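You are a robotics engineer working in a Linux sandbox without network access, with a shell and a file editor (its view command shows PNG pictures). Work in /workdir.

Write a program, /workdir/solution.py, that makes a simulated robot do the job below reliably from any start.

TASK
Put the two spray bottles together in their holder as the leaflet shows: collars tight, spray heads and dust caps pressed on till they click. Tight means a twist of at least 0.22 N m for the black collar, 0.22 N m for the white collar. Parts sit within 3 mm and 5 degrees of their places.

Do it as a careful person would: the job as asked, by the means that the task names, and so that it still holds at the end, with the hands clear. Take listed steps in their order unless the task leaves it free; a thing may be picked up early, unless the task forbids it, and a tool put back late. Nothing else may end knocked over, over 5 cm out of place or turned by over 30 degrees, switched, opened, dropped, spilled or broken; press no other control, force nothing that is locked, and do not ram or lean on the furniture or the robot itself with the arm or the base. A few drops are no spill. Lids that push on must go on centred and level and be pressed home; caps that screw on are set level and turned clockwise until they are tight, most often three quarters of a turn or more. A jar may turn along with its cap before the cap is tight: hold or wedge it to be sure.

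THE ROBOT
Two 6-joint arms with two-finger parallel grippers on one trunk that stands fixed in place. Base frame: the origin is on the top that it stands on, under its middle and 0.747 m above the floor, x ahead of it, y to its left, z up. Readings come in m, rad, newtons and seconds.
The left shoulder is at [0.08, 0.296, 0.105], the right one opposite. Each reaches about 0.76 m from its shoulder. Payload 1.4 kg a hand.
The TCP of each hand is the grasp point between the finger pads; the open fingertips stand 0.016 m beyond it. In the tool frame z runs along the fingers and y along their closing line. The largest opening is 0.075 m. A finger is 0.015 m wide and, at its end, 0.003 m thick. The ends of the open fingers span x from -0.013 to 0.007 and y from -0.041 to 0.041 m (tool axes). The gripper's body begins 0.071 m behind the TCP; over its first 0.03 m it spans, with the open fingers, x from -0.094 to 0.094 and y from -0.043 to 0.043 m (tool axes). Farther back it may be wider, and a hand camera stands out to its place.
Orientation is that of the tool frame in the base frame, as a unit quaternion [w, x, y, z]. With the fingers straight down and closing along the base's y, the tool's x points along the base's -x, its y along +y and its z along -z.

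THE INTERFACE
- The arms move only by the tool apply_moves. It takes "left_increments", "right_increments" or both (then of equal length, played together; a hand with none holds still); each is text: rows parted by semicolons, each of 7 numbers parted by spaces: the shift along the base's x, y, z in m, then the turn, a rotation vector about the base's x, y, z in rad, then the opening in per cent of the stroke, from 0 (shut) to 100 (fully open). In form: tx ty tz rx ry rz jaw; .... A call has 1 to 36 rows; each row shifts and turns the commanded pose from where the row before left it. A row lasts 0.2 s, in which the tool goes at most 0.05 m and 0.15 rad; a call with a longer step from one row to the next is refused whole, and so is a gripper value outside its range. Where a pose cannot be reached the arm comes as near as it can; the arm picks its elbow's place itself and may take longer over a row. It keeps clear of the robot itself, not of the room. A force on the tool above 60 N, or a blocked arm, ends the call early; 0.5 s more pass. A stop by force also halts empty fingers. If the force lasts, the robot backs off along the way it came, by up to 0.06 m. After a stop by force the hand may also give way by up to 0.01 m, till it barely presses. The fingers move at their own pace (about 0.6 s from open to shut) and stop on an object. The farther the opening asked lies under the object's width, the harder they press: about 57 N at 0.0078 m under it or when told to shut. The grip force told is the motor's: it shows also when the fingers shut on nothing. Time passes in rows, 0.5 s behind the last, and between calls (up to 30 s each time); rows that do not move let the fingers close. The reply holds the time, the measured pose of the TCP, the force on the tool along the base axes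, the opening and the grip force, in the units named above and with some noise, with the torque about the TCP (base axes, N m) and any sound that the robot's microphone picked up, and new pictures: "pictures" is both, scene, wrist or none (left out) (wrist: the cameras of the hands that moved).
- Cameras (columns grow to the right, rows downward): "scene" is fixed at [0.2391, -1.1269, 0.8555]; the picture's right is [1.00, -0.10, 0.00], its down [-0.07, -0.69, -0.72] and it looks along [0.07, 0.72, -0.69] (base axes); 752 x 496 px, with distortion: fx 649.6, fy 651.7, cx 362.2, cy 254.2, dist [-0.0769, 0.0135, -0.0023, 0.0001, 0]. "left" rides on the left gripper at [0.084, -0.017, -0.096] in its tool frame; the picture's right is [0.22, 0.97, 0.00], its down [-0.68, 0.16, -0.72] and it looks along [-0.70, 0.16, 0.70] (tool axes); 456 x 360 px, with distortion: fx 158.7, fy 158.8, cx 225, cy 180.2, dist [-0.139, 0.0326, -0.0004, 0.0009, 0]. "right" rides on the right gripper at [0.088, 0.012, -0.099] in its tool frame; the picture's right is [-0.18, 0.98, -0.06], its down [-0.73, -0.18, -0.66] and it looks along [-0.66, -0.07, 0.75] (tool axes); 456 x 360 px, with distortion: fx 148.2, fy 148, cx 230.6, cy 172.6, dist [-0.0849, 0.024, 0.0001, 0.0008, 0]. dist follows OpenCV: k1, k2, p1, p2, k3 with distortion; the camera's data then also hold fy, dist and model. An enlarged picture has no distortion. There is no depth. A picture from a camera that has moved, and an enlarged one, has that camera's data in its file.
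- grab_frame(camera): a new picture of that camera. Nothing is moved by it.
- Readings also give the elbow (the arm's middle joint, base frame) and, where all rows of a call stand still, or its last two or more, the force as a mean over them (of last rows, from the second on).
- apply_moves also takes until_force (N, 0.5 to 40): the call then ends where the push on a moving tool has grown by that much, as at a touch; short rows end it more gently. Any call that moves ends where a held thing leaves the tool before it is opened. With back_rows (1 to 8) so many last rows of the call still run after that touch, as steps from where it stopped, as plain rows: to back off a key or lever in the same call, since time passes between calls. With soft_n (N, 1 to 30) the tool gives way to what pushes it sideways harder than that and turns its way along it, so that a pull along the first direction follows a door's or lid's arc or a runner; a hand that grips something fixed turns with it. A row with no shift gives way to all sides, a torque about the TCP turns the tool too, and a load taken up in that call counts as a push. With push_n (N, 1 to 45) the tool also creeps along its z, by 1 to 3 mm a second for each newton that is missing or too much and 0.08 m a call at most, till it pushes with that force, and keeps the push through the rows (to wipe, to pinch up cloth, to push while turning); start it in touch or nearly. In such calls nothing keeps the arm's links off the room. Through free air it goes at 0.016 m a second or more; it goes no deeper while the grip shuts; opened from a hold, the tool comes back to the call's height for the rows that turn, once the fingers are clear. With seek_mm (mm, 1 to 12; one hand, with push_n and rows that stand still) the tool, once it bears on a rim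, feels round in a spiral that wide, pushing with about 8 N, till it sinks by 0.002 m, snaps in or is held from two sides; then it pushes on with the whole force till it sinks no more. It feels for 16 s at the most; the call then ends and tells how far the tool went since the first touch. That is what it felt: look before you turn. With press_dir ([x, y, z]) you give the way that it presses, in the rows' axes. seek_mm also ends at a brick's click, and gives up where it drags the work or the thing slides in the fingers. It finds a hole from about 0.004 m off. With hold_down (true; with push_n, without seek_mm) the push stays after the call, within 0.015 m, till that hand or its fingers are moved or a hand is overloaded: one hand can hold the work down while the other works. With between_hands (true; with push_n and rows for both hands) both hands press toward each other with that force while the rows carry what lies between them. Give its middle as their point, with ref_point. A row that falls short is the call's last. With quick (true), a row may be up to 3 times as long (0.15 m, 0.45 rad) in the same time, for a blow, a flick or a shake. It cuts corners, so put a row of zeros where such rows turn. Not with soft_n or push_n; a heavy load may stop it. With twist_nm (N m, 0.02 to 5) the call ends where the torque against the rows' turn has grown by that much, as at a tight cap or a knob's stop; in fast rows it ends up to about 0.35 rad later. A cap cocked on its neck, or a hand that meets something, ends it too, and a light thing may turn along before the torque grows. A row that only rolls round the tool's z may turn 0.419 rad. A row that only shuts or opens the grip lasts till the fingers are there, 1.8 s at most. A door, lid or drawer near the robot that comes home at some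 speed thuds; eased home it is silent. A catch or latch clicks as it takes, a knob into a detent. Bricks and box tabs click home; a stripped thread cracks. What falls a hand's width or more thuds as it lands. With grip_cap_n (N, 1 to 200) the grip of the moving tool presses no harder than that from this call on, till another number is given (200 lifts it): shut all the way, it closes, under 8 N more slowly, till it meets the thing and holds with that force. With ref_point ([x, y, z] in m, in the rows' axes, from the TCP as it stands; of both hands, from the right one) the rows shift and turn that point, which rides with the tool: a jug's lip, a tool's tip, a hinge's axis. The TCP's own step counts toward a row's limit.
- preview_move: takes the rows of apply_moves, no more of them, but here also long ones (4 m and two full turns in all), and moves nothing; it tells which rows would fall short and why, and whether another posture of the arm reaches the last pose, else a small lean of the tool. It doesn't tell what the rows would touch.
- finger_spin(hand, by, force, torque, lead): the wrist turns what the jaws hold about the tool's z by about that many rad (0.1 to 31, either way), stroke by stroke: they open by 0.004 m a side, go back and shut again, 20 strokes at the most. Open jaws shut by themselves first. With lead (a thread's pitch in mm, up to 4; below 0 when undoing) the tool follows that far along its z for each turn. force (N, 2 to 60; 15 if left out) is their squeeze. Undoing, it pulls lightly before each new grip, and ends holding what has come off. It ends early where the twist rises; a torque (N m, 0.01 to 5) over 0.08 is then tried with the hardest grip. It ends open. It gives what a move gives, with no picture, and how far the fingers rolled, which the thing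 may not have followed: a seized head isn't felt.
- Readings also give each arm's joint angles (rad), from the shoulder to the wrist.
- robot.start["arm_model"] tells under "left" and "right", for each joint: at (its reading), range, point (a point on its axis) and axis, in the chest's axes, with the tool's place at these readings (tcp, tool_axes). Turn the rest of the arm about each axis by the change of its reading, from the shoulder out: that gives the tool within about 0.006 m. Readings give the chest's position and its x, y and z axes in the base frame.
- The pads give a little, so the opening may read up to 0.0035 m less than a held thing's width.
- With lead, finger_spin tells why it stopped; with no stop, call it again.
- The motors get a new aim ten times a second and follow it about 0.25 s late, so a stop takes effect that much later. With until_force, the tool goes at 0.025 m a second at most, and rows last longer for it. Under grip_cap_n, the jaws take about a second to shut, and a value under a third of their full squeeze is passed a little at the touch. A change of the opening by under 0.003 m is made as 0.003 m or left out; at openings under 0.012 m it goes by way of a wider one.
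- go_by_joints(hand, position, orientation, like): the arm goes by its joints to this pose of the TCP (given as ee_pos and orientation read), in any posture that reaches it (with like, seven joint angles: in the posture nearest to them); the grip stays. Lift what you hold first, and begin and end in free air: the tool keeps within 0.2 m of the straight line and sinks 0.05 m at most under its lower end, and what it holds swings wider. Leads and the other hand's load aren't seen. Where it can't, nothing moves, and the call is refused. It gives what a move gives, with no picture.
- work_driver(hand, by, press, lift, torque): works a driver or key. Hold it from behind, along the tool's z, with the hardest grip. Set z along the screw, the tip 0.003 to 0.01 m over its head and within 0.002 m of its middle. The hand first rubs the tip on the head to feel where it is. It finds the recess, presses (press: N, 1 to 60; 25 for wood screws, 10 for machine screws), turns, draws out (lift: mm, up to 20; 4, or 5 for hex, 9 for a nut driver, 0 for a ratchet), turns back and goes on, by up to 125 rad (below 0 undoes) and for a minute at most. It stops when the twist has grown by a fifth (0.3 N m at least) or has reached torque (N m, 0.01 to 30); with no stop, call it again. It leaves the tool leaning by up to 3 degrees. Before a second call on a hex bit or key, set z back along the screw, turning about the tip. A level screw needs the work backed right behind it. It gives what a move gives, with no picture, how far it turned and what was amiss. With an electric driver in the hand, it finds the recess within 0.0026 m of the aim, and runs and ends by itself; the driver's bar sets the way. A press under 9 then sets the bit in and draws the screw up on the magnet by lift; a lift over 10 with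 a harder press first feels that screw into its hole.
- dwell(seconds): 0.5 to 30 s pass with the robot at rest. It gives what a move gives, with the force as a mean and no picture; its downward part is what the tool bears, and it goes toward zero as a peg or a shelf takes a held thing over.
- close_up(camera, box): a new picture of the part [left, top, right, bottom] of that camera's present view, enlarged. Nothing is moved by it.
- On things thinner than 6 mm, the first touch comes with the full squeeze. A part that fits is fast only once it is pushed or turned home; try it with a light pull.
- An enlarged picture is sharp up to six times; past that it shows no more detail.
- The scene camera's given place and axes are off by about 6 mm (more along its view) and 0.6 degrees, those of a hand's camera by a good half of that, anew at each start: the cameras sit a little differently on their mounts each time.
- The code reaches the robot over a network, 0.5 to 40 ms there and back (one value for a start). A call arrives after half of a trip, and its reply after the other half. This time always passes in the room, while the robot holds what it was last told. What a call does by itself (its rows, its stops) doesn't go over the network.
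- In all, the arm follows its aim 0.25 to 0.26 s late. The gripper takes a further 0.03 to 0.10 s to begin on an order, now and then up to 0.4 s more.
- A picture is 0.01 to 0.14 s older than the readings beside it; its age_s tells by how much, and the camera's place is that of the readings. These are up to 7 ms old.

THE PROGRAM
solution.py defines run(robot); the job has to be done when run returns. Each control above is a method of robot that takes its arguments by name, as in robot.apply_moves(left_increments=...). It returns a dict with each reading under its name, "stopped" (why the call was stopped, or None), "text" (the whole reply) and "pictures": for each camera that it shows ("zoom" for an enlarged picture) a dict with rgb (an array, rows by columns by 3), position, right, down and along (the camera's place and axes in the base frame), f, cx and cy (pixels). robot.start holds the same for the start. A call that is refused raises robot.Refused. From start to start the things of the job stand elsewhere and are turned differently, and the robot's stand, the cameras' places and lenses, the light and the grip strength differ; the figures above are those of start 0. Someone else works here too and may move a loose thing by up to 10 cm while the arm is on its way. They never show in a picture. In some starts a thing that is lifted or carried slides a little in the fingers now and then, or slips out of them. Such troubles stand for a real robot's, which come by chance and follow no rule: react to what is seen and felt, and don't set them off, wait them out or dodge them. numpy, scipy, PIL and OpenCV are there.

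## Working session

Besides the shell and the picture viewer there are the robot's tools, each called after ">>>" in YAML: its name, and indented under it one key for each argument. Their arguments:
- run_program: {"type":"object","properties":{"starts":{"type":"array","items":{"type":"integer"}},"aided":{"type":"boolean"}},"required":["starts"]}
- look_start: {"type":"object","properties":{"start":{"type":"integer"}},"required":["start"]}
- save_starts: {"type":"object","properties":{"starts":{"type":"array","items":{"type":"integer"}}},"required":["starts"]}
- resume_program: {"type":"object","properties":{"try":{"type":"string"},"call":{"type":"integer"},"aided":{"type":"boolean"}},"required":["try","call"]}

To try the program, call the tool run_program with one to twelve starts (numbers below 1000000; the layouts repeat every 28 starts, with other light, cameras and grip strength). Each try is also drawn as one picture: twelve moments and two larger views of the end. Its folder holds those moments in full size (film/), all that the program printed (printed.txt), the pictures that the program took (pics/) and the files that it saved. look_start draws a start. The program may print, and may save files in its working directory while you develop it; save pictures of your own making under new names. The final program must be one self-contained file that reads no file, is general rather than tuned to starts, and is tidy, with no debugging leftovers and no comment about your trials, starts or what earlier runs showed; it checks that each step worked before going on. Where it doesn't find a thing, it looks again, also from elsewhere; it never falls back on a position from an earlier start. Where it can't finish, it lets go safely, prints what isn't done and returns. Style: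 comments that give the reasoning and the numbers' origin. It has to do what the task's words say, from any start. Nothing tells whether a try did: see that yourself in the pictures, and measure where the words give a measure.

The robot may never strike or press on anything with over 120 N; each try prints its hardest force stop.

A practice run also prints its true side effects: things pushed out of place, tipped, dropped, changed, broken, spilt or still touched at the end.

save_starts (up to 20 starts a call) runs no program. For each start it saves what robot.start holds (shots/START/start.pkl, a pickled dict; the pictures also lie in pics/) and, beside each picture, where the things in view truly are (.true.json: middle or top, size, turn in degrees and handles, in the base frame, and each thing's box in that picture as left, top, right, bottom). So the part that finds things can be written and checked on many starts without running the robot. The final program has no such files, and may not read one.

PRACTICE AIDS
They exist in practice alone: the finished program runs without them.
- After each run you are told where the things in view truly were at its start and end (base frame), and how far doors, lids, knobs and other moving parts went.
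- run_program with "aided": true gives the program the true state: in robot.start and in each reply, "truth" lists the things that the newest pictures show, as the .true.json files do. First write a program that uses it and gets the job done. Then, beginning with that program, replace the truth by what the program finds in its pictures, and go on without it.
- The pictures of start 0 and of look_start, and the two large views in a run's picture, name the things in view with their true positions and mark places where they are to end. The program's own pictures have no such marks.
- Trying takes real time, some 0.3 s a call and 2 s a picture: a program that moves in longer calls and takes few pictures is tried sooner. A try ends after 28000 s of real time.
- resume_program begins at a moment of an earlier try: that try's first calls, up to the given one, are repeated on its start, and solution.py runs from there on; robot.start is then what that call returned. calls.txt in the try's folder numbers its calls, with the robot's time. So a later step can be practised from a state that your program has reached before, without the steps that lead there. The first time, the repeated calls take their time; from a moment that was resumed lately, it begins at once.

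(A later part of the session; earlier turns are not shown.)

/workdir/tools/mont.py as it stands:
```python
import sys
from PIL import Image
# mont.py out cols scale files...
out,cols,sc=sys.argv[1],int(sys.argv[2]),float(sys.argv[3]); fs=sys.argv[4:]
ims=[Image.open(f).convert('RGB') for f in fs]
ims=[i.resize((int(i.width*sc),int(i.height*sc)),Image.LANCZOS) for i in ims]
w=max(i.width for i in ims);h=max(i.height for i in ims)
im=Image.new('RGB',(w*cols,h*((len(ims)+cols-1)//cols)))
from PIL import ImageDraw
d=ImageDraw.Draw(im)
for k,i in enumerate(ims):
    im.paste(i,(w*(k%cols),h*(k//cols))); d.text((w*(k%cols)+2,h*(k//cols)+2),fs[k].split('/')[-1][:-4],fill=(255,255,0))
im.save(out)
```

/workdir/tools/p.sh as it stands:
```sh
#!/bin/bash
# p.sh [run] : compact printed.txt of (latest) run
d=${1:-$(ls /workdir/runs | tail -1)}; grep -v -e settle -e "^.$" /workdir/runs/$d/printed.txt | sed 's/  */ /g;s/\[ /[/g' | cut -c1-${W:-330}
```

```bash
cd /workdir && cat src/80_survey.py src/88_screwing.py
```

```text
# ---------------------------------------------------------------------------------------------
# The survey: the holder, the leaflet and the arms' calibration.
# ---------------------------------------------------------------------------------------------

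TALLEST_PART = 0.12    # the pumps in their rack


class Survey:
    def __init__(self, robot):
        self.robot, self.room, self.random = robot, Room(), np.random.default_rng(0)
        self.worker, self.helper = (Arm(robot, side, self.room) for side in ("left", "right"))
        self.scene = Picture(robot.start["pictures"]["scene"])
        self.room.widen(self.scene.eye[:3, 3])
        self.shapes = self.usual_shapes = make_shapes(1.0)
        self.holder, self.leaflet = self.add("holder"), self.add("leaflet")
        self.holder_pictures = []

    def add(self, name):
        self.room.things.append(Thing(name, self.shapes.get(name.split()[-1])))
        return self.room.things[-1]

    def arms_by_distance(self, point):
        return sorted(self.room.arms, key=lambda arm: norm(arm.links.foot - point))

    def scene_look(self, points):
        picture = close_up(self.robot, "scene", self.scene, carry(inverse(self.scene.eye), points))
        return picture and self.room.locate(picture, picture.told)

    def place_leaflet(self, pictures, least):
        place, scale, evidence = find_leaflet(pictures, self.random)
        trace("leaflet", evidence, place[:2, 3], scale)
        if evidence > least:
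            self.leaflet.shape, self.leaflet.pose = Leaflet(scale), place
        elif self.room.unseen > Leaflet.HEIGHT:
            self.leaflet.pose = None

    def view(self, arm, target, near, far):
        """Bring the arm's camera to see the target; False if it cannot get there."""
        q, _ = arm.viewpoints(target, near, far, 0.015)
        return arm.try_travel(sorted(q, key=lambda q: norm(q - arm.joints) + self.random.uniform()))

    def fit_holder(self, picture, guess, turns, reach):
        """The holder, at its usual size, in all six degrees of freedom; None if the picture does not show it."""
        if picture is None:
            return None
        shape, expected = self.usual_shapes["holder"], inverse(picture.eye) @ guess
        blockers = self.room.blockers(picture, [self.holder])
        guesses = [pose(expected[:3, :3] @ about(2, turn), expected[:3, 3] * far) for turn in turns for far in (0.94, 1, 1.06)]
        fit = best_fit(Fit([(picture, shape, blockers)], lambda x: [nudged(T, x)], [0.03] * 3 + [0.1] * 3, reaches=(14, 10, 7, 4, 2.5))
                       for _, T in likely_places(picture, shape, guesses, blockers, reach, 4))
        trace("holder", fit)
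        return fit if fit and fit.score > 0.5 and fit.share > 0.4 else None

    def spot_holder(self, picture, look):
        for spot in wooden_spots(picture, 0.02, [], [0.2, 0], 0.7):
            region = spot + box_corners((-0.1, 0.1), (-0.1, 0.1), (0,))
            fit = self.fit_holder(look(region), upright(spot * [1, 1, 0]), np.arange(18) * math.pi / 18, 0.04)
            if fit:
                T = picture.eye @ fit.poses[0]
                return upright(T[:3, 3] * [1, 1, 0], math.atan2(T[1, 0], T[0, 0]))
        return None

    def find_holder(self):
        """With the scene camera if it can see the holder, else from above with the hand cameras."""
        room = self.room
        self.place_leaflet([room.locate(self.scene, self.scene.told)], 1.2)
        for arm in room.arms:
            arm.rise(room.unseen + 0.04)
        self.scene = room.locate(Picture(self.robot.grab_frame(camera="scene")["pictures"]["scene"]), self.scene.told)
        self.place_leaflet([self.scene], 1.2)
        self.holder.pose = self.spot_holder(self.scene, self.scene_look)
        targets = [carry(self.leaflet.pose, [0, -0.22, 0])] * 2 if self.leaflet.pose is not None else []
        targets += [arm.links.foot + [ahead, aside, 0] for ahead, aside in ((0.25, 0), (0.2, 0.15), (0.2, -0.15)) for arm in room.arms]
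        for target in targets:
            arm = self.arms_by_distance(target)[0]
            if self.holder.pose is None and self.view(arm, target, 0.4, 0.65):
                self.holder.pose = self.spot_holder(arm.glance(), arm.look)
        if self.holder.pose is None:
            raise Trouble("the holder is nowhere to be seen")
        self.worker, self.helper = self.arms_by_distance(self.holder.middle)
        room.widen(self.holder.middle, 0.3)    # the kit and the leaflet lie round the holder

    def sight_holder(self, arm, views, near, far):
        """Measure the arm against the holder from postures as unlike each other as may be."""
        calibration, tried = arm.calibration, [view[0] for view in arm.calibration.hand_views]
        for _ in range(2 * views + 2):
            count = len(calibration.hand_views)
            if count >= views:
                return
            q, eyes = arm.viewpoints(self.holder.middle, near, far, 0.02 if self.room.unseen else 0.035)
            q = q[self.room.in_sight(self.holder, self.holder.middle, eyes)]
            novelty = norm((q[:, None] - tried) * [1.5, 1.5, 1.5, 1, 1, 0.5]).min(1) if tried else 0
            if not arm.try_travel(q[np.argsort(0.3 * norm(q - arm.joints) - novelty)]):
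                continue
            tried.append(arm.q)
            reach = 0.07 if count == 0 else 0.04 if count < 3 else 0.02
            picture = arm.look(surround(self.holder.shape, self.holder.pose, 0.7 * reach))
            fit = self.fit_holder(picture, self.holder.pose, (-1.5 * reach, 0, 1.5 * reach), reach)
            if fit:
                calibration.hand_views.append((arm.q, arm.lag, fit.poses[0], Calibration.weight(fit, 0.2 * MM, 0.001)))
                calibration.solve()
                self.holder_pictures.append((picture, fit.poses[0]))
                if arm is self.worker:
                    self.holder.pose = calibration.holder
        if len(calibration.hand_views) < 0.6 * views:
            raise Trouble(f"the {arm.side} camera does not get to see the holder")

    def sight_fingers(self, arm):
        """Measure where the camera sits against the fingers, at three openings."""
        views = []
        for opening in (0.02, 0.045, STROKE):
            arm.grip(opening)
            span = opening / 2 + 0.012
            picture = arm.look(carry(arm.tool, box_corners((-0.012, 0.015), (-span, span), (-0.02, 0.02))))
            picture.masks = []
            views.append((picture, Fingers(arm.opening), []))
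        fit = best_fit(Fit(views, lambda x: [nudged(T, x)] * 3, [0.006] * 3 + [0.01] * 3, reaches=(14, 10, 6, 4, 2.5))
                       for _, T in likely_places(*views[0][:2], [inverse(arm.calibration.mount)], [], 0.012, 2))
        trace("fingers", fit, between(inverse(arm.calibration.mount), fit.poses[0]) * 1e3)
        if fit.score > 0.4:
            arm.calibration.finger_views.append((fit.poses[0], Calibration.weight(fit, 0.15 * MM, 0.01)))
            arm.calibration.solve()

    def sight_leaflet(self, sightings, target):
        """Add a view of the target to the sightings, and place the leaflet by all of them."""
        arm = self.worker
        if self.view(arm, target if self.leaflet.pose is None else self.leaflet.middle - UP * 0.06, 0.4, 0.65):
            sightings.append((arm.glance(), arm.q, arm.lag))
        for picture, q, lag in sightings:
            picture.eye = arm.calibration.tool(q, lag) @ arm.calibration.mount
        self.place_leaflet([self.scene] + [picture for picture, _, _ in sightings], 2.2)

    def calibrate_worker(self):
        """First from above the leaflet's height; once the leaflet is measured, also from lower down."""
        arm, room, sightings = self.worker, self.room, []
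        arm.calibration = Calibration(arm.links, arm.calibration.told_mount, self.holder.pose)
        self.sight_holder(arm, 3, 0.35, 0.6)
        for x, y in ((0, 0.3), (0, -0.3), (0.3, 0), (-0.3, 0)) * 2:
            if self.leaflet.pose is None or len(sightings) < 2:
                self.sight_leaflet(sightings, carry(self.holder.pose, [x, y, 0.1]))
        if self.leaflet.pose is None:
            raise Trouble("the leaflet is nowhere to be seen")
        room.widen(carry(self.leaflet.pose, self.leaflet.shape.corners))
        ring = self.holder.middle + 0.45 * heading(np.arange(24) * math.pi / 12)
        room.widen(ring[carry(inverse(self.leaflet.pose), ring)[:, 1] < 0])    # the work place, before the leaflet
        room.widen(arm.links.foot - [0.1, 0, 0], 0.22)    # the robot stands at the table's open side
        room.unseen = TALLEST_PART
        for views in (4, 7, 10):
            self.sight_fingers(arm)
            self.sight_holder(arm, views, 0.18, 0.38)
        self.sight_leaflet(sightings, None)
        self.scale = arm.calibration.scale
        self.shapes = make_shapes(self.scale)
        self.holder.shape = self.shapes["holder"]
        # The other arm takes the holder as measured here, so that both share one table frame.
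        self.helper.calibration = Calibration(self.helper.links, self.helper.calibration.told_mount, self.holder.pose,
                                              holder=([0] * 3, [1e-5] * 3), scale=([self.scale], [1e-5]))

    def park(self, arm):
        """Fold an arm up, as far as may be from where the other one works."""
        q = self.random.uniform([-2.4, -0.6, 1.0, 0.3, 1.4, -0.2], [2.4, 0.1, 2.0, 1.45, 1.7, 0.2], (600, 6))
        q = q[(arm.slack(q) > 0.05) & (arm.ball_gaps(q, arm.opening).min(-1) > 0.03) & (arm.links.tool(q)[:, 2, 3] > 0.2)]
        other = next(other for other in self.room.arms if other is not arm)
        centres = np.concatenate(arm.balls(q, arm.opening)[1], -2) * [1, 1, 0]
        apart = np.minimum(rod_distance(centres, other.links.foot, self.holder.middle), 0.25).mean(-1)
        if not arm.try_travel(q[np.argsort(0.01 * norm(q - arm.joints) - apart)]):
            raise Trouble(f"the {arm.side} arm cannot get out of the way")

    def employ(self, arm):
        """Let this arm be the one that works; the first time, it has to be measured."""
        if arm is self.worker:
            return
        self.park(self.worker)
        if len(arm.calibration.hand_views) < 6:
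            for views, far in ((3, 0.55), (6, 0.45), (9, 0.4)):
                self.sight_fingers(arm)
                self.sight_holder(arm, views, 0.45 * far, far)
        self.worker, self.helper = arm, self.worker


# ---------------------------------------------------------------------------------------------
# Screwing a collar tight. A bottle turns freely in its socket, and the other arm cannot reach it
# there. So the worker starts the thread and lifts the bottle by its collar; between the arms the
# helper takes it from below and turns it, and the worker puts it back.
# ---------------------------------------------------------------------------------------------

TIGHT = 0.22           # N m, from the task
OVERLAP = 0.026        # how far the helper's fingertips reach up the bottle
HELPER_STANDOFF = 0.07
ROLL = 1.3             # rad to either side of the roll joint's middle, which has 2.06
FIRST_TURN = 6         # steps of bearing; a sixth of a turn of thread bears the bottle


def firmest(twists):
    """The greatest twist that two readings in a row bear out."""
    return max([(a + b) / 2 for a, b in zip(twists, twists[1:])], default=0.0)


def tight_enough(twists):
    """Half as much again as is asked; or 0.9 rad past snug, for by then the collar only turns between the pads."""
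    return firmest(twists) > 1.5 * TIGHT or len(twists) > 18


class Screwing(Seating):
    def turn_on(self, kit):
        """Turn the held collar clockwise as far as the arm can. A push of 10 N keeps the bottle from turning along."""
        arm, point, turns = self.worker, carry(self.grip, UP * HOLDS["collar"].height), BEARINGS[:2 * FIRST_TURN + 1]
        centre = carry(arm.tool, point)
        tools = upright(centre - np.outer(turns, UP * LEAD), -turns) @ shifted(arm.tool, -centre)
        able = np.isfinite(self.awkwardness(arm, self.held, tools, self.width + 0.008, HOLDS["bottle"].lift, 0.1).cumsum())
        if able.sum() < 4:
            raise Trouble(f"the arm has no room to turn the {self.held.name}")
        trace("thread", able.sum())
        tools = tools[able]
        stations = [(tools[0], 3), (tools[0], 7)] + [(T, 10) for T in (tools[0], *tools, tools[-1])] + [(tools[-1], 5), (tools[-1], 0)]
        arm.follow(np.array([arm.bearing_down(T, force, point) for T, force in stations]))
        kit.turned = turns[able][-1]

    def lift_by_collar(self, kit):
        """Raise the held collar. If the bottle comes along, it counts as the held part from then on."""
        arm, bottle, lift = self.worker, kit["bottle"], UP * HOLDS["bottle"].lift
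        arm.grip(0, grip_cap_n=200)
        arm.pursue(shifted(arm.tool, lift))
        self.measure_held()
        hanging = self.grip @ upright(-UP * self.rise(kit, "collar"))
        _, fits = self.sighting(bottle, [bottle.pose, upright((arm.tool @ hanging)[:3, 3])], 0.006, 0.002)
        stayed, came = (fit.score if fit else 0 for fit in fits)
        if stayed > came:
            kit.turned, bottle.shape = 0.0, self.shapes["bottle"]
            return False
        self.held, self.grip, bottle.pose, kit["pump"].pose = bottle, hanging, None, None
        self.done.discard(bottle)
        self.note_turn(kit, 0.0)
        return True

    def note_turn(self, kit, angle):
        """The held bottle has been screwed that much farther into its collar."""
        before = self.rise(kit, "collar")
        kit.turned = min(kit.turned + angle, THREAD)
        self.grip = self.grip @ upright(UP * (before - self.rise(kit, "collar")))
        self.held.shape = closed_bottle(self.scale, self.rise(kit, "collar") / self.scale / MM)

    def start_thread(self, kit):
        """Get the bottle to hang from its collar in the worker's hand."""
        collar = kit["collar"]
        if kit.turned:
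            collar.pose = self.seat(kit, "collar")
            pick = self.plan(collar, collar.pose)
            if pick is None:
                raise Trouble(f"the fingers cannot get at the {collar.name}")
            self.seize(collar, pick)
            if self.lift_by_collar(kit):
                return
        else:
            self.fetch(collar, self.seat(kit, "collar"), FIRST_TURN)
        for _ in range(3):
            self.insert(kit, FIRST_TURN)
            self.turn_on(kit)
            if self.lift_by_collar(kit):
                return
        raise Trouble(f"the {collar.name} does not take the thread")

    def helper_poses(self, bottle, rolls, standoff=0.0):
        """The helper's tool on the axis of a bottle at that pose, for angles of its roll joint."""
        T = bottle @ upright(UP * (OVERLAP - FINGERTIP - standoff))
        level = unit(np.cross(UP, T[..., :3, 2]))
        return pose(np.stack([np.cross(level, T[..., :3, 2]), level, T[..., :3, 2]], -1), T[..., :3, 3]) @ upright([0, 0, 0], rolls)

    def meeting_cost(self, places):
        """For poses of the held bottle: low is good, as is room for both arms. Above 10 if they cannot meet there."""
        worker, helper = self.worker, self.helper
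        stations = [(worker, places @ inverse(self.grip), 0.06, self.load())]
        stations += [(helper, self.helper_poses(places, roll, standoff), 0.14, ())    # more slack, as it may be uncalibrated
                     for roll, standoff in ((0, HELPER_STANDOFF), (ROLL, 0), (-ROLL, 0), (0, 0), (ROLL / 2, 0), (-ROLL / 2, 0))]
        joints = [arm.calibration.joints(tools) for arm, tools, _, _ in stations]
        spare = np.min([arm.slack(q) - least for (arm, _, least, _), q in zip(stations, joints)], 0)
        gap, able = np.full(len(places), -0.1), np.flatnonzero(spare > 0)[:1000]
        gap[able] = np.min([arm.ball_gaps(q[able], STROKE, load, [worker]).min(-1)
                            for (arm, _, _, load), q in zip(stations, joints)], 0) - 0.025
        return 3 * places[:, 2, 3] + np.maximum(0.15 - spare, 0) + 8 * np.maximum(0.025 - gap, 0) + 10 * (gap < 0)

    def present(self):
        """Hold the bottle out, about level, between the arms. The best of many random poses are varied to find better ones."""
        towards = math.copysign(math.pi / 2, self.worker.links.foot[1])
        # x, y, z, then the axis' bearing and slope, and the turn about it.
        best, spread = np.array([[0.27, 0, 0.31, towards, math.pi / 2, 0]]), np.array([0.14, 0.15, 0.19, 0.5, 0.4, math.pi])
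        for shrink in (1, 0.3, 0.2, 0.1):
            tried = np.vstack([best, self.random.choice(best, 10000) + shrink * self.random.uniform(-spread, spread, (10000, 6))])
            places = pose(about(2, tried[:, 3]) @ about(1, tried[:, 4]) @ about(2, tried[:, 5]), tried[:, :3])
            cost = self.meeting_cost(places)
            order = np.argsort(cost)[:30]
            best = tried[order]
        trace("present", cost[order[[0, -1]]], best[0])
        goals = self.worker.calibration.joints(places[order] @ inverse(self.grip))[cost[order] < 10]
        if not self.worker.try_travel(goals[::10], self.load(), 0.15):
            raise Trouble("there is no room for the hands to meet")

    def sight_presented(self, guess, reach):
        """Where the helper's camera sees the bottle. Its readings are off, but by the same wherever it goes nearby."""
        shape, picture = self.held.shape, self.helper.look(surround(self.held.shape, guess, reach))
        expected = inverse(picture.eye) @ guess
        middle = carry(expected, shape.middle)
        guesses = [pose(expected[:3, :3] @ rot([a, b, 0]), middle) @ upright(-shape.middle) for a in (-3 * reach, 0, 3 * reach) for b in (-3 * reach, 0, 3 * reach)]
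        fit = best_fit(Fit([(picture, shape, [])], lambda x: [nudged(T, x)], [reach] * 3 + [4 * reach] * 3, reaches=(14, 10, 7, 4, 2.5))
                       for _, T in likely_places(picture, shape, guesses, [], reach, 4))
        trace("presented", fit, fit and between(guess, picture.eye @ fit.poses[0]) * 1e3)
        if not fit or fit.score < 0.25:
            raise Trouble(f"the {self.helper.side} camera does not see the {self.held.name}")
        return picture.eye @ fit.poses[0]

    def roll_helper(self, seen, start, end, standoff=0.0):
        helper = self.helper
        rolls = np.linspace(start, end, 2 + int(abs(end - start) / 0.13))
        helper.follow(np.array([helper.joints_for(T) for T in self.helper_poses(seen, rolls, standoff)]))

    def stroke(self, seen, twists):
        """Turn the bottle through the helper's range, or until it is tight. Returns the roll at the end.

        twists gathers the readings from the moment that the collar is snug; the thread alone takes 0.05 N m.
        """
        worker, helper, roll = self.worker, self.helper, -ROLL
        while roll < ROLL - 0.01 and not tight_enough(twists):
            roll += 0.05 if twists else 0.26
            reply = helper.line(nudged(self.helper_poses(seen, roll, -(roll + ROLL) * LEAD), helper.bias))
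            worker.note(reply)
            if reply["stopped"]:
                raise Trouble(f"the turn was stopped ({reply['stopped']})")
            # Friction adds to the driving arm's reading what it takes from the other's, so the mean is fair.
            twist = (worker.torque @ self.grip[:3, 2] - helper.torque[2]) / 2
            trace("twist", roll, twist, worker.torque @ self.grip[:3, 2], worker.force, worker.opening * 1e3)
            if max(twists[-4:] + [twist]) > 0.13:
                twists.append(twist)
            elif firmest(twists) < TIGHT:
                twists.clear()
        return roll

    def tighten(self, kit):
        """With the helper, screw the held bottle into its collar; True if it has got tight."""
        helper, bottle, twists, roll = self.helper, self.held, [], 0.0
        self.present()
        self.measure_held()
        bottle.pose = seen = self.held_pose    # on the map for as long as the helper has to keep clear of it
        was_held_at = carry(self.grip, UP * self.rise(kit, "collar"))
        helper.asked_opening = STROKE
        helper.travel(helper.calibration.joints(self.helper_poses(seen, 0, HELPER_STANDOFF)))
        try:
            for reach, standoff in ((0.04, 0.045), (0.012, 0)):
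                seen = self.sight_presented(seen, reach)
                helper.settle(self.helper_poses(seen, 0, standoff), 0.002)
            for _ in range(9):
                self.roll_helper(seen, roll, -ROLL)
                roll, seen = -ROLL, self.sight_presented(seen, 0.008)
                helper.settle(self.helper_poses(seen, roll), 0.0012)
                helper.grip(0, grip_cap_n=200)
                roll = self.stroke(seen, twists)
                self.note_turn(kit, THREAD if firmest(twists) > TIGHT else roll + ROLL)
                helper.grip(STROKE)
                self.measure_held()
                # A collar that has crept far between the pads had better be put back and taken anew.
                if tight_enough(twists) or norm(carry(self.grip, UP * self.rise(kit, "collar")) - was_held_at) > 0.006:
                    break
        finally:
            helper.grip(STROKE)
            self.roll_helper(seen, roll, 0)
            helper.line(self.helper_poses(seen, 0, HELPER_STANDOFF))
            self.park(helper)
            bottle.pose = None
        print(f"{kit['collar'].name}: turned with {firmest(twists):.2f} N m")
        return firmest(twists) > TIGHT + 0.03    # the readings' noise
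```

```bash
cd /workdir && cat src/30_shapes.py; cat tools/dev.py tools/build.py exp/full.py exp/cont.py tools/lib.py tools/sum.py tools/seg.sh tools/mock.py
```

```text
# ---------------------------------------------------------------------------------------------
# Shapes. Each tells which of its edges an eye sees, and has convex hulls that hide other things.
# ---------------------------------------------------------------------------------------------

def hull(points):
    """The planes (normal, offset) of the points' convex hull."""
    return np.unique(ConvexHull(points).equations.round(6), axis=0)


def moved_hull(planes, T, grow=0.0):
    """The planes of a hull after the pose T (which may also scale), pushed outward by grow."""
    scale = norm(T[:3, 0])
    normals = planes[:, :3] @ T[:3, :3].T / scale
    return np.column_stack([normals, planes[:, 3] * scale - normals @ T[:3, 3] - grow])


def hidden(points, eye, hulls):
    """Which of the points have one of the hulls between them and the eye."""
    result = np.zeros(len(points), bool)
    for planes in hulls:
        at_eye = planes[:, :3] @ eye + planes[:, 3]
        if at_eye.max() < 0:
            continue
        slope = points @ planes[:, :3].T + planes[:, 3] - at_eye
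        slope[np.abs(slope) < 1e-12] = 1e-12
        crossing = -at_eye / slope
        enter = np.where(slope < 0, crossing, 0).max(1)
        leave = np.where(slope > 0, crossing, 1).min(1)
        result |= np.maximum(enter, 0) < np.minimum(leave, 1)
    return result


def outside(beyond):
    """Signed distance from a box, given how far a point lies beyond each of its pairs of faces."""
    return norm(np.maximum(beyond, 0)) + np.minimum(beyond.max(-1), 0)


def box_distance(points, length, width, low, high):
    return outside(np.abs(points - UP * (low + high) / 2) - [length / 2, width / 2, (high - low) / 2])


def rod_distance(points, a, b):
    along = np.clip(((points - a) * (b - a)).sum(-1) / ((b - a) ** 2).sum(-1), 0, 1)
    return norm(points - a - along[..., None] * (b - a))


def box_corners(x, y, z):
    return np.array([[a, b, c] for a in x for b in y for c in z], float)


def circle(centre, radius, spacing):
    around = np.linspace(0, 2 * math.pi, max(12, int(2 * math.pi * radius / spacing)), endpoint=False)
    return centre + radius * heading(around), heading(around + math.pi / 2)


def stretch(a, b, spacing):
    count = max(1, round(norm(b - a) / spacing))
    return a + np.outer((np.arange(count) + 0.5) / count, b - a), np.tile(unit(b - a), (count, 1))


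class Turned:
    """A part that is round about its z axis, which points up once the part is in its place.

    profile: (radius, z, shows as a ring) in mm, anticlockwise round the material.
    drums: (radius, from z, to z) in mm, cylinders that together enclose the part.
    spacing: mm between edge points. lean: how far its axis rises when it lies on its side.
    """

    def __init__(self, scale, profile, drums, spacing, lean=0.0):
        profile, self.lean = np.array(profile, float), lean
        self.profile, self.rings = profile[:, :2] * MM * scale, profile[:, 2] > 0
        self.drums, self.spacing = np.array(drums) * MM * scale, spacing * MM
        self.radius = self.profile[:, 0].max()
        self.bottom, self.top = self.profile[:, 1].min(), self.profile[:, 1].max()
        self.middle = UP * (self.bottom + self.top) / 2
        rim = heading(np.arange(16) * math.pi / 8)
        pieces = [np.vstack([rim * r + UP * low, rim * r + UP * high]) for r, low, high in self.drums]
        self.hulls, self.corners = [hull(p) for p in pieces], np.vstack(pieces)
        # The section in 0.1 mm cells, shrunk by two so that a grazing ray does not count as blocked.
        half = (self.profile - [0, self.bottom]) / (0.1 * MM)
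        width = int(half[:, 0].max()) + 4
        cells = np.zeros((int(half[:, 1].max()) + 8, 2 * width + 1), np.uint8)
        for side in (1, -1):
            cv2.fillPoly(cells, [np.round(half * [side, 1] + [width, 4]).astype(np.int32)], 1)
        self.section = cv2.erode(cells, np.ones((5, 5), np.uint8))[:, width:] > 0

    def distance(self, points):
        r, low, high = self.drums.T
        z = points[..., 2:]
        return outside(np.stack([norm(points[..., :2])[..., None] - r, np.maximum(low - z, z - high)], -1)).min(-1)

    def balls(self):
        """Spheres (x, y, z, radius) that stand in for the part while it is carried."""
        found = []
        for r, low, high in self.drums:
            for z in np.linspace(low, high, 2 + int((high - low) / 0.02)):
                found += [[*(r * heading(a) + UP * z), 0] for a in np.arange(6) * math.pi / 3]
        return np.array(found)

    def blocks_itself(self, points, eye):
        steps = np.linspace(0.08, 1, 60) ** 2 * math.hypot(2 * self.radius, self.top - self.bottom)
        probes = points[:, None] + unit(eye - points)[:, None] * steps[:, None]
        rows = np.clip((probes[..., 2] - self.bottom) / (0.1 * MM) + 4.5, 0, self.section.shape[0] - 1)
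        columns = np.minimum(norm(probes[..., :2]) / (0.1 * MM) + 0.5, self.section.shape[1] - 1)
        return self.section[rows.astype(int), columns.astype(int)].any(1)

    def edges(self, eye):
        found = []
        faces = np.diff(self.profile, axis=0)[:, ::-1] * [1, -1]    # outward normals as (radial, z)
        for (r, z), ring, pair in zip(self.profile[1:], self.rings[1:], zip(faces, faces[1:])):
            points, tangents = circle(UP * z, r, self.spacing)
            # A soft bend of the profile shows only where one side of it faces the eye and one does not.
            towards = np.column_stack([points[:, :2] @ eye[:2] / r - r, np.full(len(points), eye[2] - z)])
            shows = ring | ((towards @ pair[0]) * (towards @ pair[1]) < 0)
            found.append((points[shows], tangents[shows]))
        bearing, away = math.atan2(eye[1], eye[0]), max(math.hypot(eye[0], eye[1]), 1e-9)
        for (r0, z0), (r1, z1) in zip(self.profile, self.profile[1:]):
            if z1 - z0 < 0.5 * MM:
                continue
            # The outline of a cone: the two straight lines on it whose normal is square to the ray.
            cosine = (r0 + (eye[2] - z0) * (r1 - r0) / (z1 - z0)) / away
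            if abs(cosine) < 1:
                for side in heading(bearing + np.array([1, -1]) * math.acos(cosine)):
                    a, b = side * r0 + UP * z0, side * r1 + UP * z1
                    found.append(stretch(a, b, self.spacing / max(norm(np.cross(unit(b - a), unit(eye - a))), 0.1)))
        points, tangents = (np.vstack(column) for column in zip(*found))
        seen = ~self.blocks_itself(points, eye)
        return points[seen], tangents[seen]


class Blocks:
    """Boxes (length, width, from z, to z, edge radius) on one axis, and circles (x, y, z, radius), in mm."""

    def __init__(self, scale, boxes, circles, spacing):
        self.boxes, self.spacing = np.array(boxes) * MM * scale, spacing * MM
        pieces = [box_corners((-l / 2, l / 2), (-w / 2, w / 2), (low, high)) for l, w, low, high, _ in self.boxes]
        self.hulls, self.corners = [hull(p) for p in pieces], np.vstack(pieces)
        self.cores = [moved_hull(h, np.eye(4), -0.1 * MM - box[4]) for h, box in zip(self.hulls, self.boxes)]
        self.top = self.corners[:, 2].max()
        self.middle = UP * self.top / 2
        self.sharp, self.rounded = [circle(c[:3], c[3], self.spacing / 2) for c in np.array(circles) * MM * scale], []
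        for corners, rounding in zip(pieces, self.boxes[:, 4]):
            outward = np.sign(corners - corners.mean(0))
            core = corners - rounding * outward
            for i, j in [(i, i + bit) for bit in (1, 2, 4) for i in range(8) if not i & bit]:
                if rounding:
                    self.rounded.append((*stretch(core[i], core[j], self.spacing), outward[i] + outward[j], rounding))
                elif outward[j, 2] > 0 or corners[i, 2] == 0:    # wood standing on wood shows no line
                    self.sharp.append(stretch(core[i], core[j], self.spacing))

    def distance(self, points):
        return np.min([box_distance(points, *box[:4]) for box in self.boxes], 0)

    def edges(self, eye):
        found = list(self.sharp)
        for points, tangents, outward, rounding in self.rounded:
            # A rounded edge shows only where the ray grazes it.
            normals = unit(np.cross(tangents, eye - points))
            normals *= np.sign(normals @ outward)[:, None]
            grazed = (normals * outward > -1e-9).all(1)
            found.append(((points + rounding * normals)[grazed], tangents[grazed]))
        points, tangents = (np.vstack(column) for column in zip(*found))
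        seen = ~hidden(points, eye, self.cores)
        return points[seen], tangents[seen]


class Fingers:
    """The two wedge-shaped fingers in the tool frame, at a given opening."""

    # Cross sections from the tip back: z, x from and to, y from and to (outward from the opening), mm.
    SECTIONS = [(14.2, -5.5, 7.0, -0.35, 2.0), (-13.6, -29.8, 7.5, 0.45, 6.7), (-45, -54, 6.7, 1.9, 20)]
    middle = np.zeros(3)

    def __init__(self, opening, sections=None):
        self.hulls, self.lines = [], []
        for side in (1, -1):
            cuts = [(box_corners(s[1:3], s[3:5] + opening / 2, s[:1]) * [1, side, 1])[[0, 1, 3, 2]]
                    for s in np.array(self.SECTIONS if sections is None else sections) * MM]
            self.hulls += [hull(np.vstack(pair)) for pair in zip(cuts, cuts[1:])]
            self.lines += [(a, b) for near, far in zip(cuts, cuts[1:]) for a, b in zip(near, far)]
            self.lines += list(zip(cuts[0], np.roll(cuts[0], 1, 0)))

    def edges(self, eye):
        """Only the outline: the faces are all the same dark grey."""
        points, tangents = (np.vstack(c) for c in zip(*[stretch(a, b, MM) for a, b in self.lines]))
        beyond = eye + 3 * (points - eye)
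        aside = 0.3 * MM * unit(np.cross(tangents, points - eye))
        seen = hidden(beyond + aside, eye, self.hulls) != hidden(beyond - aside, eye, self.hulls)
        return points[seen], tangents[seen]


BOTTLE_BODY = [(0, 0, 0), (19.1, 0, 1), (21.8, 2.9, 1), (21.8, 58, 0), (21.45, 61, 0), (20.8, 64, 0), (20, 66.6, 0),
               (18.4, 69, 0), (16.5, 71.1, 0), (14.4, 73, 0), (10.05, 76.3, 1)]
BOTTLE_DRUMS = [(21.9, 0, 68), (17.5, 68, 75), (10.1, 75, 90)]


def make_shapes(scale):
    """The kit, as measured in enlarged pictures. All its pieces vary in size by one common factor."""
    return {
        "holder": Blocks(scale, [(163, 95.9, 0, 7.5, 1.7), (126.8, 61.6, 7.5, 24.6, 0)],
                         [(x, 0, 24.6, 22.65) for x in (-32.7, 32.7)]
                         + [(x, y, 7.6, 3.75) for x in (-71.1, 71.1) for y in (-37.45, 37.45)], 4),
        "rack": Blocks(scale, [(106, 54.1, 0, 88.9, 0)], [], 3),
        "bottle": Turned(scale, BOTTLE_BODY + [(10.05, 90, 1), (7.85, 90, 1), (0, 90, 0)], BOTTLE_DRUMS, 1.5),
        # The pump's origin is the underside of its flange, which rests on the rack or the bottle.
        "pump": Turned(scale, [(0, -81.5, 0), (2, -81.5, 1), (2, -20.5, 0), (5.8, -20.5, 1), (5.8, 0, 0), (9.75, 0, 0),
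                               (9.75, 1.9, 1), (5.9, 1.9, 0), (5.9, 14.35, 1), (4.95, 15.35, 0), (2.9, 15.35, 1),
                               (2.9, 23.35, 1), (0, 23.35, 0)],
                       [(2, -81.5, -22), (5.8, -22, 0), (9.8, 0, 1.9), (5.9, 1.9, 15.4), (2.9, 15.4, 23.4)], 0.8, 5.5 * DEG),
        "turret": Turned(scale, [(0, 0, 0), (6, 0, 0), (6, 14, 0), (0, 14, 0)], [(6, 0, 14)], 1),    # has the pump's colour
        "collar": Turned(scale, [(0, 0, 0), (10.8, 0, 1), (13.8, 0, 1), (13.7, 14.25, 1), (10.4, 14.25, 0),
                                 (10.4, 19.55, 1), (6.4, 19.55, 1), (0, 19.55, 0)],
                         [(14, 0, 14.3), (10.5, 14.3, 20)], 1),
        "head": Turned(scale, [(0, 0, 0), (3, 0, 1), (7.2, 0, 1), (7.2, 13.15, 1), (6.27, 14.15, 1), (0, 14.15, 0)],
                       [(7.2, 0, 14.2)], 0.7),
        "cap": Turned(scale, [(0, 0, 0), (11.3, 0, 1), (12.45, 0, 1), (12.45, 32.1, 0), (11.3, 33.6, 1), (0, 33.6, 0)],
                      [(12.5, 0, 33.6)], 1),
    }


def closed_bottle(scale, low):
    """A bottle with its pump in and its collar on, the collar's lower rim that many mm above the bottom."""
    step, top = low + 14.25, low + 19.55
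    turret = max(top + 1.1, 105.65)
    return Turned(scale, BOTTLE_BODY + [(10.05, low, 0), (13.8, low, 1), (13.7, step, 1), (10.4, step, 0), (10.4, top, 1),
                                        (5.9, top, 0), (5.9, turret - 1, 0), (4.95, turret, 0), (2.9, turret, 1),
                                        (2.9, 113.65, 1), (0, 113.65, 0)],
                  BOTTLE_DRUMS + [(14, low, step), (10.5, step, top), (5.9, top, turret), (2.9, turret, 113.7)], 1)


class Leaflet:
    """The leaflet: a board that leans back 30 degrees over a flat foot. Its print faces -y."""

    WIDTH, LEAN, HEIGHT, FOOT = 0.425, 0.155, 0.268, 0.195    # it varies by 7 % as a whole

    def __init__(self, scale):
        self.corners = scale * np.array([[x, y, z] for x in (-self.WIDTH / 2, self.WIDTH / 2)
                                         for y, z in ((0, 0), (self.FOOT, 0), (self.LEAN, self.HEIGHT))])
        self.hulls = [hull(self.corners)]
        self.middle = (self.corners.min(0) + self.corners.max(0)) / 2

    def distance(self, points):
        planes = self.hulls[0]
        return np.maximum((points @ planes[:, :3].T + planes[:, 3]).max(-1),
                          outside(np.abs(points - self.middle) - np.ptp(self.corners, axis=0) / 2))

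    def edges(self, eye):
        rim = self.corners[[0, 3, 5, 2, 0]]
        return [np.vstack(c) for c in zip(*[stretch(a, b, 0.008) for a, b in zip(rim, rim[1:])])]


class Thing:
    """Something on the table. pose is None while it is in a hand or while its place is not known."""

    def __init__(self, name, shape, place=None):
        self.name, self.kind, self.shape, self.pose = name, name.split()[-1], shape, place
        self.last_seen = None

    @property
    def middle(self):
        return carry(self.pose, self.shape.middle)


# ---- development harness (not in the final program)
import pickle, time, os
np.set_printoptions(precision=2,suppress=True,linewidth=220)
class _D: n=0; calls=0; truth={}; t0=time.time(); last=None; clock=0; save=True; log=[]
def _slim(self):
    d=dict(self.__dict__); d['fields']={}; d.pop('smooth',None); return d
def _fat(self,d):
    self.__dict__.update(d); self.smooth=cv2.GaussianBlur(self.rgb.astype(np.float32),(0,0),0.8)
Picture.__getstate__=_slim; Picture.__setstate__=_fat
def _fmt(a):
    return '%.3f'%a if isinstance(a,(float,np.floating)) else str(a)
def trace(label,*args):
    out=[]
    for a in args:
        if isinstance(a,Fit):
            _D.n+=1; out.append('[f%d s%.2f sh%.2f su%.1f]'%(_D.n,a.score,a.share,a.surprise))
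            if not _D.save: continue
            ims={};n=0
            for o,T in zip(a.outlines,a.poses):
                im=ims.setdefault(id(o.picture),(255*(o.picture.rgb/255.)**.7).astype(np.uint8))
                sup=getattr(a,'support',np.zeros(99999))[n:n+len(o.points)]; n+=len(o.points)
                for (u,v),s in zip(o.pixels(T),sup): cv2.circle(im,(int(u*16),int(v*16)),10,(0,255,0) if s>.25 else (255,0,0),-1,cv2.LINE_AA,4)
            for k,im in enumerate(list(ims.values())[::-1][:2]): cv2.imwrite('f%03d%s_%s.jpg'%(_D.n,'ab'[k],label.replace(' ','_')),im[...,::-1],[1,92])
        else: out.append(_fmt(a))
    print('#%d'%_D.calls,label,*out)
def trace_spots(p,spots,bl):
    im=p.rgb.copy();im[open_view(p,bl)<.99,1]//=2;_D.n+=1
    for s,z in spots:
        u,v=p.project(carry(inverse(p.eye),s));cv2.circle(im,(int(u),int(v)),7,(255,0,0),1)
    if _D.save: cv2.imwrite('f%03d_spots.jpg'%_D.n,im[...,::-1])
class Spy:
    def __init__(self,robot):
        self._r=robot; self.start=robot.start; self.Refused=robot.Refused; self._t(robot.start)
    def _t(self,r):
        for t in r.get('truth') or []: _D.truth[t['name']]=t
    def __getattr__(self,n):
        if n.startswith('_'): raise AttributeError(n)
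        def f(**k):
            _D.calls+=1; r=getattr(self._r,n)(**k); self._t(r); _D.last=r if 'right_torque' in r else _D.last; _D.log.append((_D.calls,n,k,{a:b for a,b in r.items() if a not in('pictures','truth')}))
            if n not in('close_up','grab_frame'):
                odd=[l for l in r['text'].split('\n') if not l.startswith(('clock','left_','right_','chest','left joints','right joints','head pan'))]
                if odd and n!='preview_move': print('#%d'%_D.calls,'   >>',n,' | '.join(odd)[:400])
            return r
        return f
    def __reduce__(self): return (int,())
def truth(name):
    w=name.split();return next((t for k,t in _D.truth.items() if k.split()[-1]==w[-1] and (len(w)==1 or k.split()[0]==w[0])),None)
def tru(name):
    t=truth(name)
    return t and 'TRUE %s z%s yaw %d tilt %d'%(t['centre'],t['foot_top_z'],t['yaw'],t['tilt'])
class _P(pickle.Pickler):
    def persistent_id(self,o):
        if isinstance(o,type) and globals().get(o.__name__) is o and o.__module__==Picture.__module__: return o.__name__
class _U(pickle.Unpickler):
    def persistent_load(self,n): return globals()[n]
def dump(o,name):
    with open(name,'wb') as f: _P(f).dump(o)
def undump(f): return _U(open(f,'rb') if isinstance(f,str) else f).load()
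def checkpoint(job,label):
    dump(job,'ck_%s.pkl'%label); print('CHECKPOINT',label,_D.calls,'real %.0f'%(time.time()-_D.t0))
def trace_step(job,kit,kind):
    job.holder_pictures=[];job.tries[kit[kind]]-=1;checkpoint(job,'%s%d_%d'%(kind,job.kits.index(kit),_D.calls));job.tries[kit[kind]]+=1
def restore(robot):
    import base64,io,zlib
    job=undump(io.BytesIO(zlib.decompress(base64.b64decode(_CK)))); job.robot=job.worker.robot=job.helper.robot=robot; _D.calls=_CALL
    return job
def guarded(f):
    def run(robot):
        import traceback
        try: f(Spy(robot))
        except Exception: print('CRASH',traceback.format_exc())
        print('real %.0f cpu %.0f'%(time.time()-_D.t0,time.process_time()));print(' '*2600)
    return run
import sys,glob,base64,zlib,re
# build.py [extra.py] [run label]
s=''.join(open(f).read() for f in sorted(glob.glob('/workdir/src/[0-9]*.py')))+open('/workdir/tools/dev.py').read()
if len(sys.argv)>3:
    run,label=sys.argv[2:4]
    call=int(re.search(r'CHECKPOINT %s (\d+)'%label,open(f'/workdir/runs/{run}/printed.txt').read()).group(1))
    s+='_CK=%r\n_CALL=%d\n'%(base64.b64encode(zlib.compress(open(f'/workdir/runs/{run}/ck_{label}.pkl','rb').read())),call);print('call',call)
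else: s+='_CK=None\n'
s+=open(sys.argv[1]).read()
open('/workdir/solution.py','w').write(s);compile(s,'solution.py','exec')
run=guarded(run)
@guarded
def run(robot):
    S=restore(robot);S.assemble();S.free_hand();print(sorted(p.name for p in S.done))
import glob,sys,pickle,time,json
sys.path.insert(0,'/workdir/tools')
for _f in sorted(glob.glob('/workdir/src/[0-9]*.py')): exec(compile(open(_f).read(),_f,'exec'))
exec(open('/workdir/tools/dev.py').read()); _D.save=False
from viz import mont,lift,overlay
np.set_printoptions(precision=3,suppress=True,linewidth=200)
def truth_of(n):
    T={}
    for f in glob.glob(f'/workdir/shots/{n}/pics/*.true.json'):
        for t in json.load(open(f))['things']: T[t['name']]=t
    return T
def start_of(n): return pickle.load(open(f'/workdir/shots/{n}/start.pkl','rb'))
SHOTS=list(range(32))+[56,57,84,85]
def load_survey(path):
    d=undump(path);S=d[0] if isinstance(d,tuple) else d
    for a in S.room.arms:
        o=a.calibration
        if 'skew' not in o.value: o.value['skew']=np.zeros(1)
    return d
import sys,re,glob
# sum.py RUN... : one token per step, troubles in full
for pat in sys.argv[1:]:
  for d in sorted(glob.glob('/workdir/runs/%s*'%pat)) if '_' not in pat else ['/workdir/runs/'+pat]:
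    o=[];last='';prev=0
    for l in open(d+'/printed.txt'):
        l=re.sub(' +',' ',l.rstrip());w=l.split()
        if not w or l[0]==" ": continue
        if w[0]=='CHECKPOINT': o.append(' '+w[1].replace('bottle','B').replace('pump','P').replace('collar','C').replace('head','H').replace('cap','K'))
        elif w[0][0]!='#':
            m=re.search(r'turned with ([\d.]+)',l)
            o.append('[T%s]'%m.group(1) if m else ' <%s>'%re.sub(r'^\w+ \w+: |; the commanded.*|stopped in row \d+ |the ','',l)[:90])
        elif w[1]=='LEFT': o.append('.')
        elif w[1]=='scan': o.append('s')
        elif w[1]=='draw': o.append('D')
        elif w[1]=='plan': o.append('(%s%s%s)'%(w[4][0],w[8],'' if w[6]=='1' else '>'))
        elif w[1]=='>>' and 'heard' in l: last=re.search(r'heard: (\w+)',l).group(1);o.append('!'+last[:2])
        elif w[1]=='press' and last=='snap': o.append(w[2]);last=''
    print(d.split('/')[-1],''.join(o),'\n')
#!/bin/bash
# seg.sh run from to : log lines between call numbers, without lower/twist
W=${W:-170} /workdir/tools/p.sh $1 | awk -v a=$2 -v b=$3 '/^#/{n=substr($1,2)+0} n>=a&&n<=b' | grep -v -E "^#[0-9]+ (${X:-lower|twist}) "
# kinematic mock robot (no physics, pictures = flat grey); for planning tests only
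class Mock:
    Refused=ValueError
    def __init__(s,n):
        s.start=start_of(n);s.L={k:Links(s.start['arm_model'][k]) for k in('left','right')}
        s.T={k:L.tool(L.from_readings(s.start['arm_model'][k]['at'])) for k,L in s.L.items()};s.w={k:.075 for k in s.L};s.t=0;s.calls=0
        s.M={k:inverse(s.T[k])@Picture(s.start['pictures'][k]).told for k in s.L}
    def reply(s):
        r={'stopped':None,'text':''}
        for k,L in s.L.items():
            q=(L.joints(s.T[k])-L.zero)*L.sign;assert np.isfinite(q).all()
            r.update({k+'_ee_pos':s.T[k][:3,3],k+'_orientation':Rotation.from_matrix(s.T[k][:3,:3]).as_quat()[[3,0,1,2]],k+'_joint angles':np.insert(q,2,0),k+'_width':s.w[k],k+'_wrist_force':[0,0,0],k+'_torque':[0,0,0],k+'_gripper_force':0})
        return r
    def apply_moves(s,**o):
        for k in s.L:
            for row in o.get(k+'_increments','').split(';') if k+'_increments' in o else ():
                v=np.array(row.split(),float);assert norm(v[:3])<=.05 and norm(v[3:6])<=.15;s.T[k]=nudged(s.T[k],v);s.w[k]=v[6]*.00075;s.t+=.2
        s.t+=.5;s.calls+=1;return s.reply()
    def grab_frame(s,camera):
        d=dict(s.start['pictures'][camera])
        if camera!='scene':
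            C=s.T[camera]@s.M[camera];d.update(position=C[:3,3],right=C[:3,0],down=C[:3,1],along=C[:3,2])
        return {'pictures':{camera:d}}
    def close_up(s,camera,box): return {'pictures':{'zoom':s.grab_frame(camera)['pictures'][camera]}}
```

```bash
cd /workdir && python tools/sum.py 033; ls runs/033_start8 | grep -v '^f[0-9]' | head -60; df -h /workdir | tail -1
```

```text
033_start15 sss B0_107(r5). B1_143(r5). P0_180(r20). P1_241(r25). C0_302(r15).[T0.36] B0_447. C1_468(r10) <white collar is not seen in hand> B1_525sssssss(r75>)sssssssssssssssssss <not found: blue bottle> B1_1068ssssssssssssssssss <not found: blue bottle> <CRASH Traceback (most recent call last):> <<run_path>.Trouble: not found: blue bottle> <During handling of above exception, another exception occurred:> <Traceback (most recent call last):> <IndexError: index 0 is out of bounds for axis 0 with size 0> <real 2067 cpu 724> 

033_start16 sssssssss B0_203(r0). B1_243(r0). P0_282(r20). P1_348(r20). C0_410(r0)..[T0.39] B0_594. C1_619(r5). <a pose is out of reach> B1_827(r5). C1_869(r5)[T0.49] B1_921.. H0_959(r10)........!sn36 H1_1173sssssssssssssssDs(r5)........ <white head has not clicked> H1_1646!sn36 K0_1674(r110>)(r55)..!sn18 K1_1794sssss(r55). <there is no clear way for right arm> B0_1909ssssssssssssssssss <not found: amber bottle> B0_1932ssssssssssssssssss <not found: amber bottle> B0_1952ssssssssssssssssss <not found: amber bottle> B0_1972ssssssssssssssssss <not found: amber bottle> B0_1992ssssssssssssssssss <not found: amber bottle> B0_2298ssssssssssssssssss <not found: amber bottle> B1_2583ssssssssssssssssss <not found: blue bottle> B1_2862ssssssssssssssssss <not found: blue bottle> B1_3152ssssssssssssssssss <not found: blue bottle> B1_3430ssssssssssssssssss <not found: blue bottle> B1_3733ssssssssssssssssss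 <not found: blue bottle> B1_4008ssssssssssssssssss <not found: blue bottle> <amber bottle, blue bottle, clear cap> <real 7238 cpu 2923> 

033_start20 sss B0_116(r0). B1_155(r0). P0_192(r30). P1_253(r20). C0_310(r0)...[T0.37] B0_491. C1_515(r-10).[T0.39] B1_681. H0_707(r-30).......!sn18. H1_875(r5)!sn9. K0_915ssss(r75)...!sn9 K1_1080ssss <clear cap is not found> K1_1146sssssssss <clear cap is not found> K1_1280s(r55)..!sn9 <Both spray bottles are together.> <real 2049 cpu 286> 

033_start8 sss B0_115(r5). B1_155(r5). P0_195(r40) <black pump is not seen in hand> P0_268sssssssssssssssssssssssssss <not found: black pump> P0_719ssssssssssssssssss <not found: black pump> P0_993sssssssssssssssssssssssssssssssssssssssssssssssssssssss <not found: black pump> P0_1845ssssssssssssssssss <not found: black pump> P0_2135ssssssssssssssssss <not found: black pump> P1_2440(r30). C1_2499(r10).[T0.34] B1_2647. H1_2673(r10)!sn9. K1_2714ssss(r60)..!sn15 <black pump, black collar, black head, grey cap> <real 3372 cpu 1176> 

calls.txt
ck_bottle0_115.pkl
ck_bottle1_155.pkl
ck_bottle1_2647.pkl
ck_cap1_2714.pkl
ck_collar1_2499.pkl
ck_head1_2673.pkl
ck_pump0_1845.pkl
ck_pump0_195.pkl
ck_pump0_2135.pkl
ck_pump0_268.pkl
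ck_pump0_719.pkl
ck_pump0_993.pkl
ck_pump1_2440.pkl
film
film.png
pics
printed.txt
solution.py
/dev/vda        252G  5.9G   76G   8% /
```

```bash
cd /workdir && tools/seg.sh 033_start8 235 268; echo; tools/seg.sh 033_start15 485 525; python tools/mont.py /tmp/m.png 3 0.8 runs/033_start8/f05[123]a_* runs/033_start15/f10[012]a_*
```

```text
#241 held black pump [f51 s0.61 sh0.54 su0.3] [-0.03 0.04 0.05 2.11 2.88 -1.69] w 10.700
#242 see amber bottle [f52 s0.48 sh0.70 su0.5] [0.7 -0.51 -0.54 0.53] [341.02 -337.62 7.73]
#259 held black pump [f53 s0.28 sh0.46 su1.2] [2.97 0.5 -3.45 6.46 75.54 -6.12] w 10.700
black pump: the black pump is not seen in the hand
#259 TROUBLE TRUE [0.329, -0.34, 0.061] z[0.008, 0.113] yaw 17 tilt 0
#262 >> apply_moves stopped in row 16 (right hand): the held thing left the tool; the commanded pose is now the measured one
#265 see amber bottle None
#267 see amber bottle [f54 s0.62 sh0.77 su0.3] [-1.08 -0.41 0.59 -1.33] [340.09 -337.5 8.6 ]
#268 see blue bottle [f55 s0.57 sh0.77 su0.5] [0.68 -0.7 0.92 -1.82] [394.5 -376.75 8.93]
CHECKPOINT pump0_268 268 real 271

#499 held white collar [f102 s0.38 sh0.78 su1.2] [0.15 0.09 -0.24 -0.62 42.94 0.14] w 28.100
white collar: the white collar is not seen in the hand
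#499 TROUBLE TRUE [0.262, -0.358, 0.1] z[0.089, 0.11] yaw -133 tilt 0
#503 held white collar [f103 s0.15 sh0.82 su1.2] [-0.86 0.43 -3.94 8.35 -129.81 -0.99] w 27.500
#520 see amber bottle [f104 s0.37 sh0.52 su1.0] [2.21 -1.46 -1.91 1.14] [223.45 -307.1 6.33]
#521 see blue bottle [f105 s0.08 sh0.18 su0.5] [-13.65 8.4 -0.08 0. ] [247.87 -351.25 8.17]
#523 see blue bottle [f106 s0.08 sh0.60 su0.9] [-7.98 -6.58 -1.76 -0.07] [253.54 -366.23 6.49]
#525 see blue bottle [f107 s0.07 sh0.77 su0.4] [11.98 -5.73 0.09 -0.05] [273.5 -365.38 8.33]
CHECKPOINT bottle1_525 525 real 735
```

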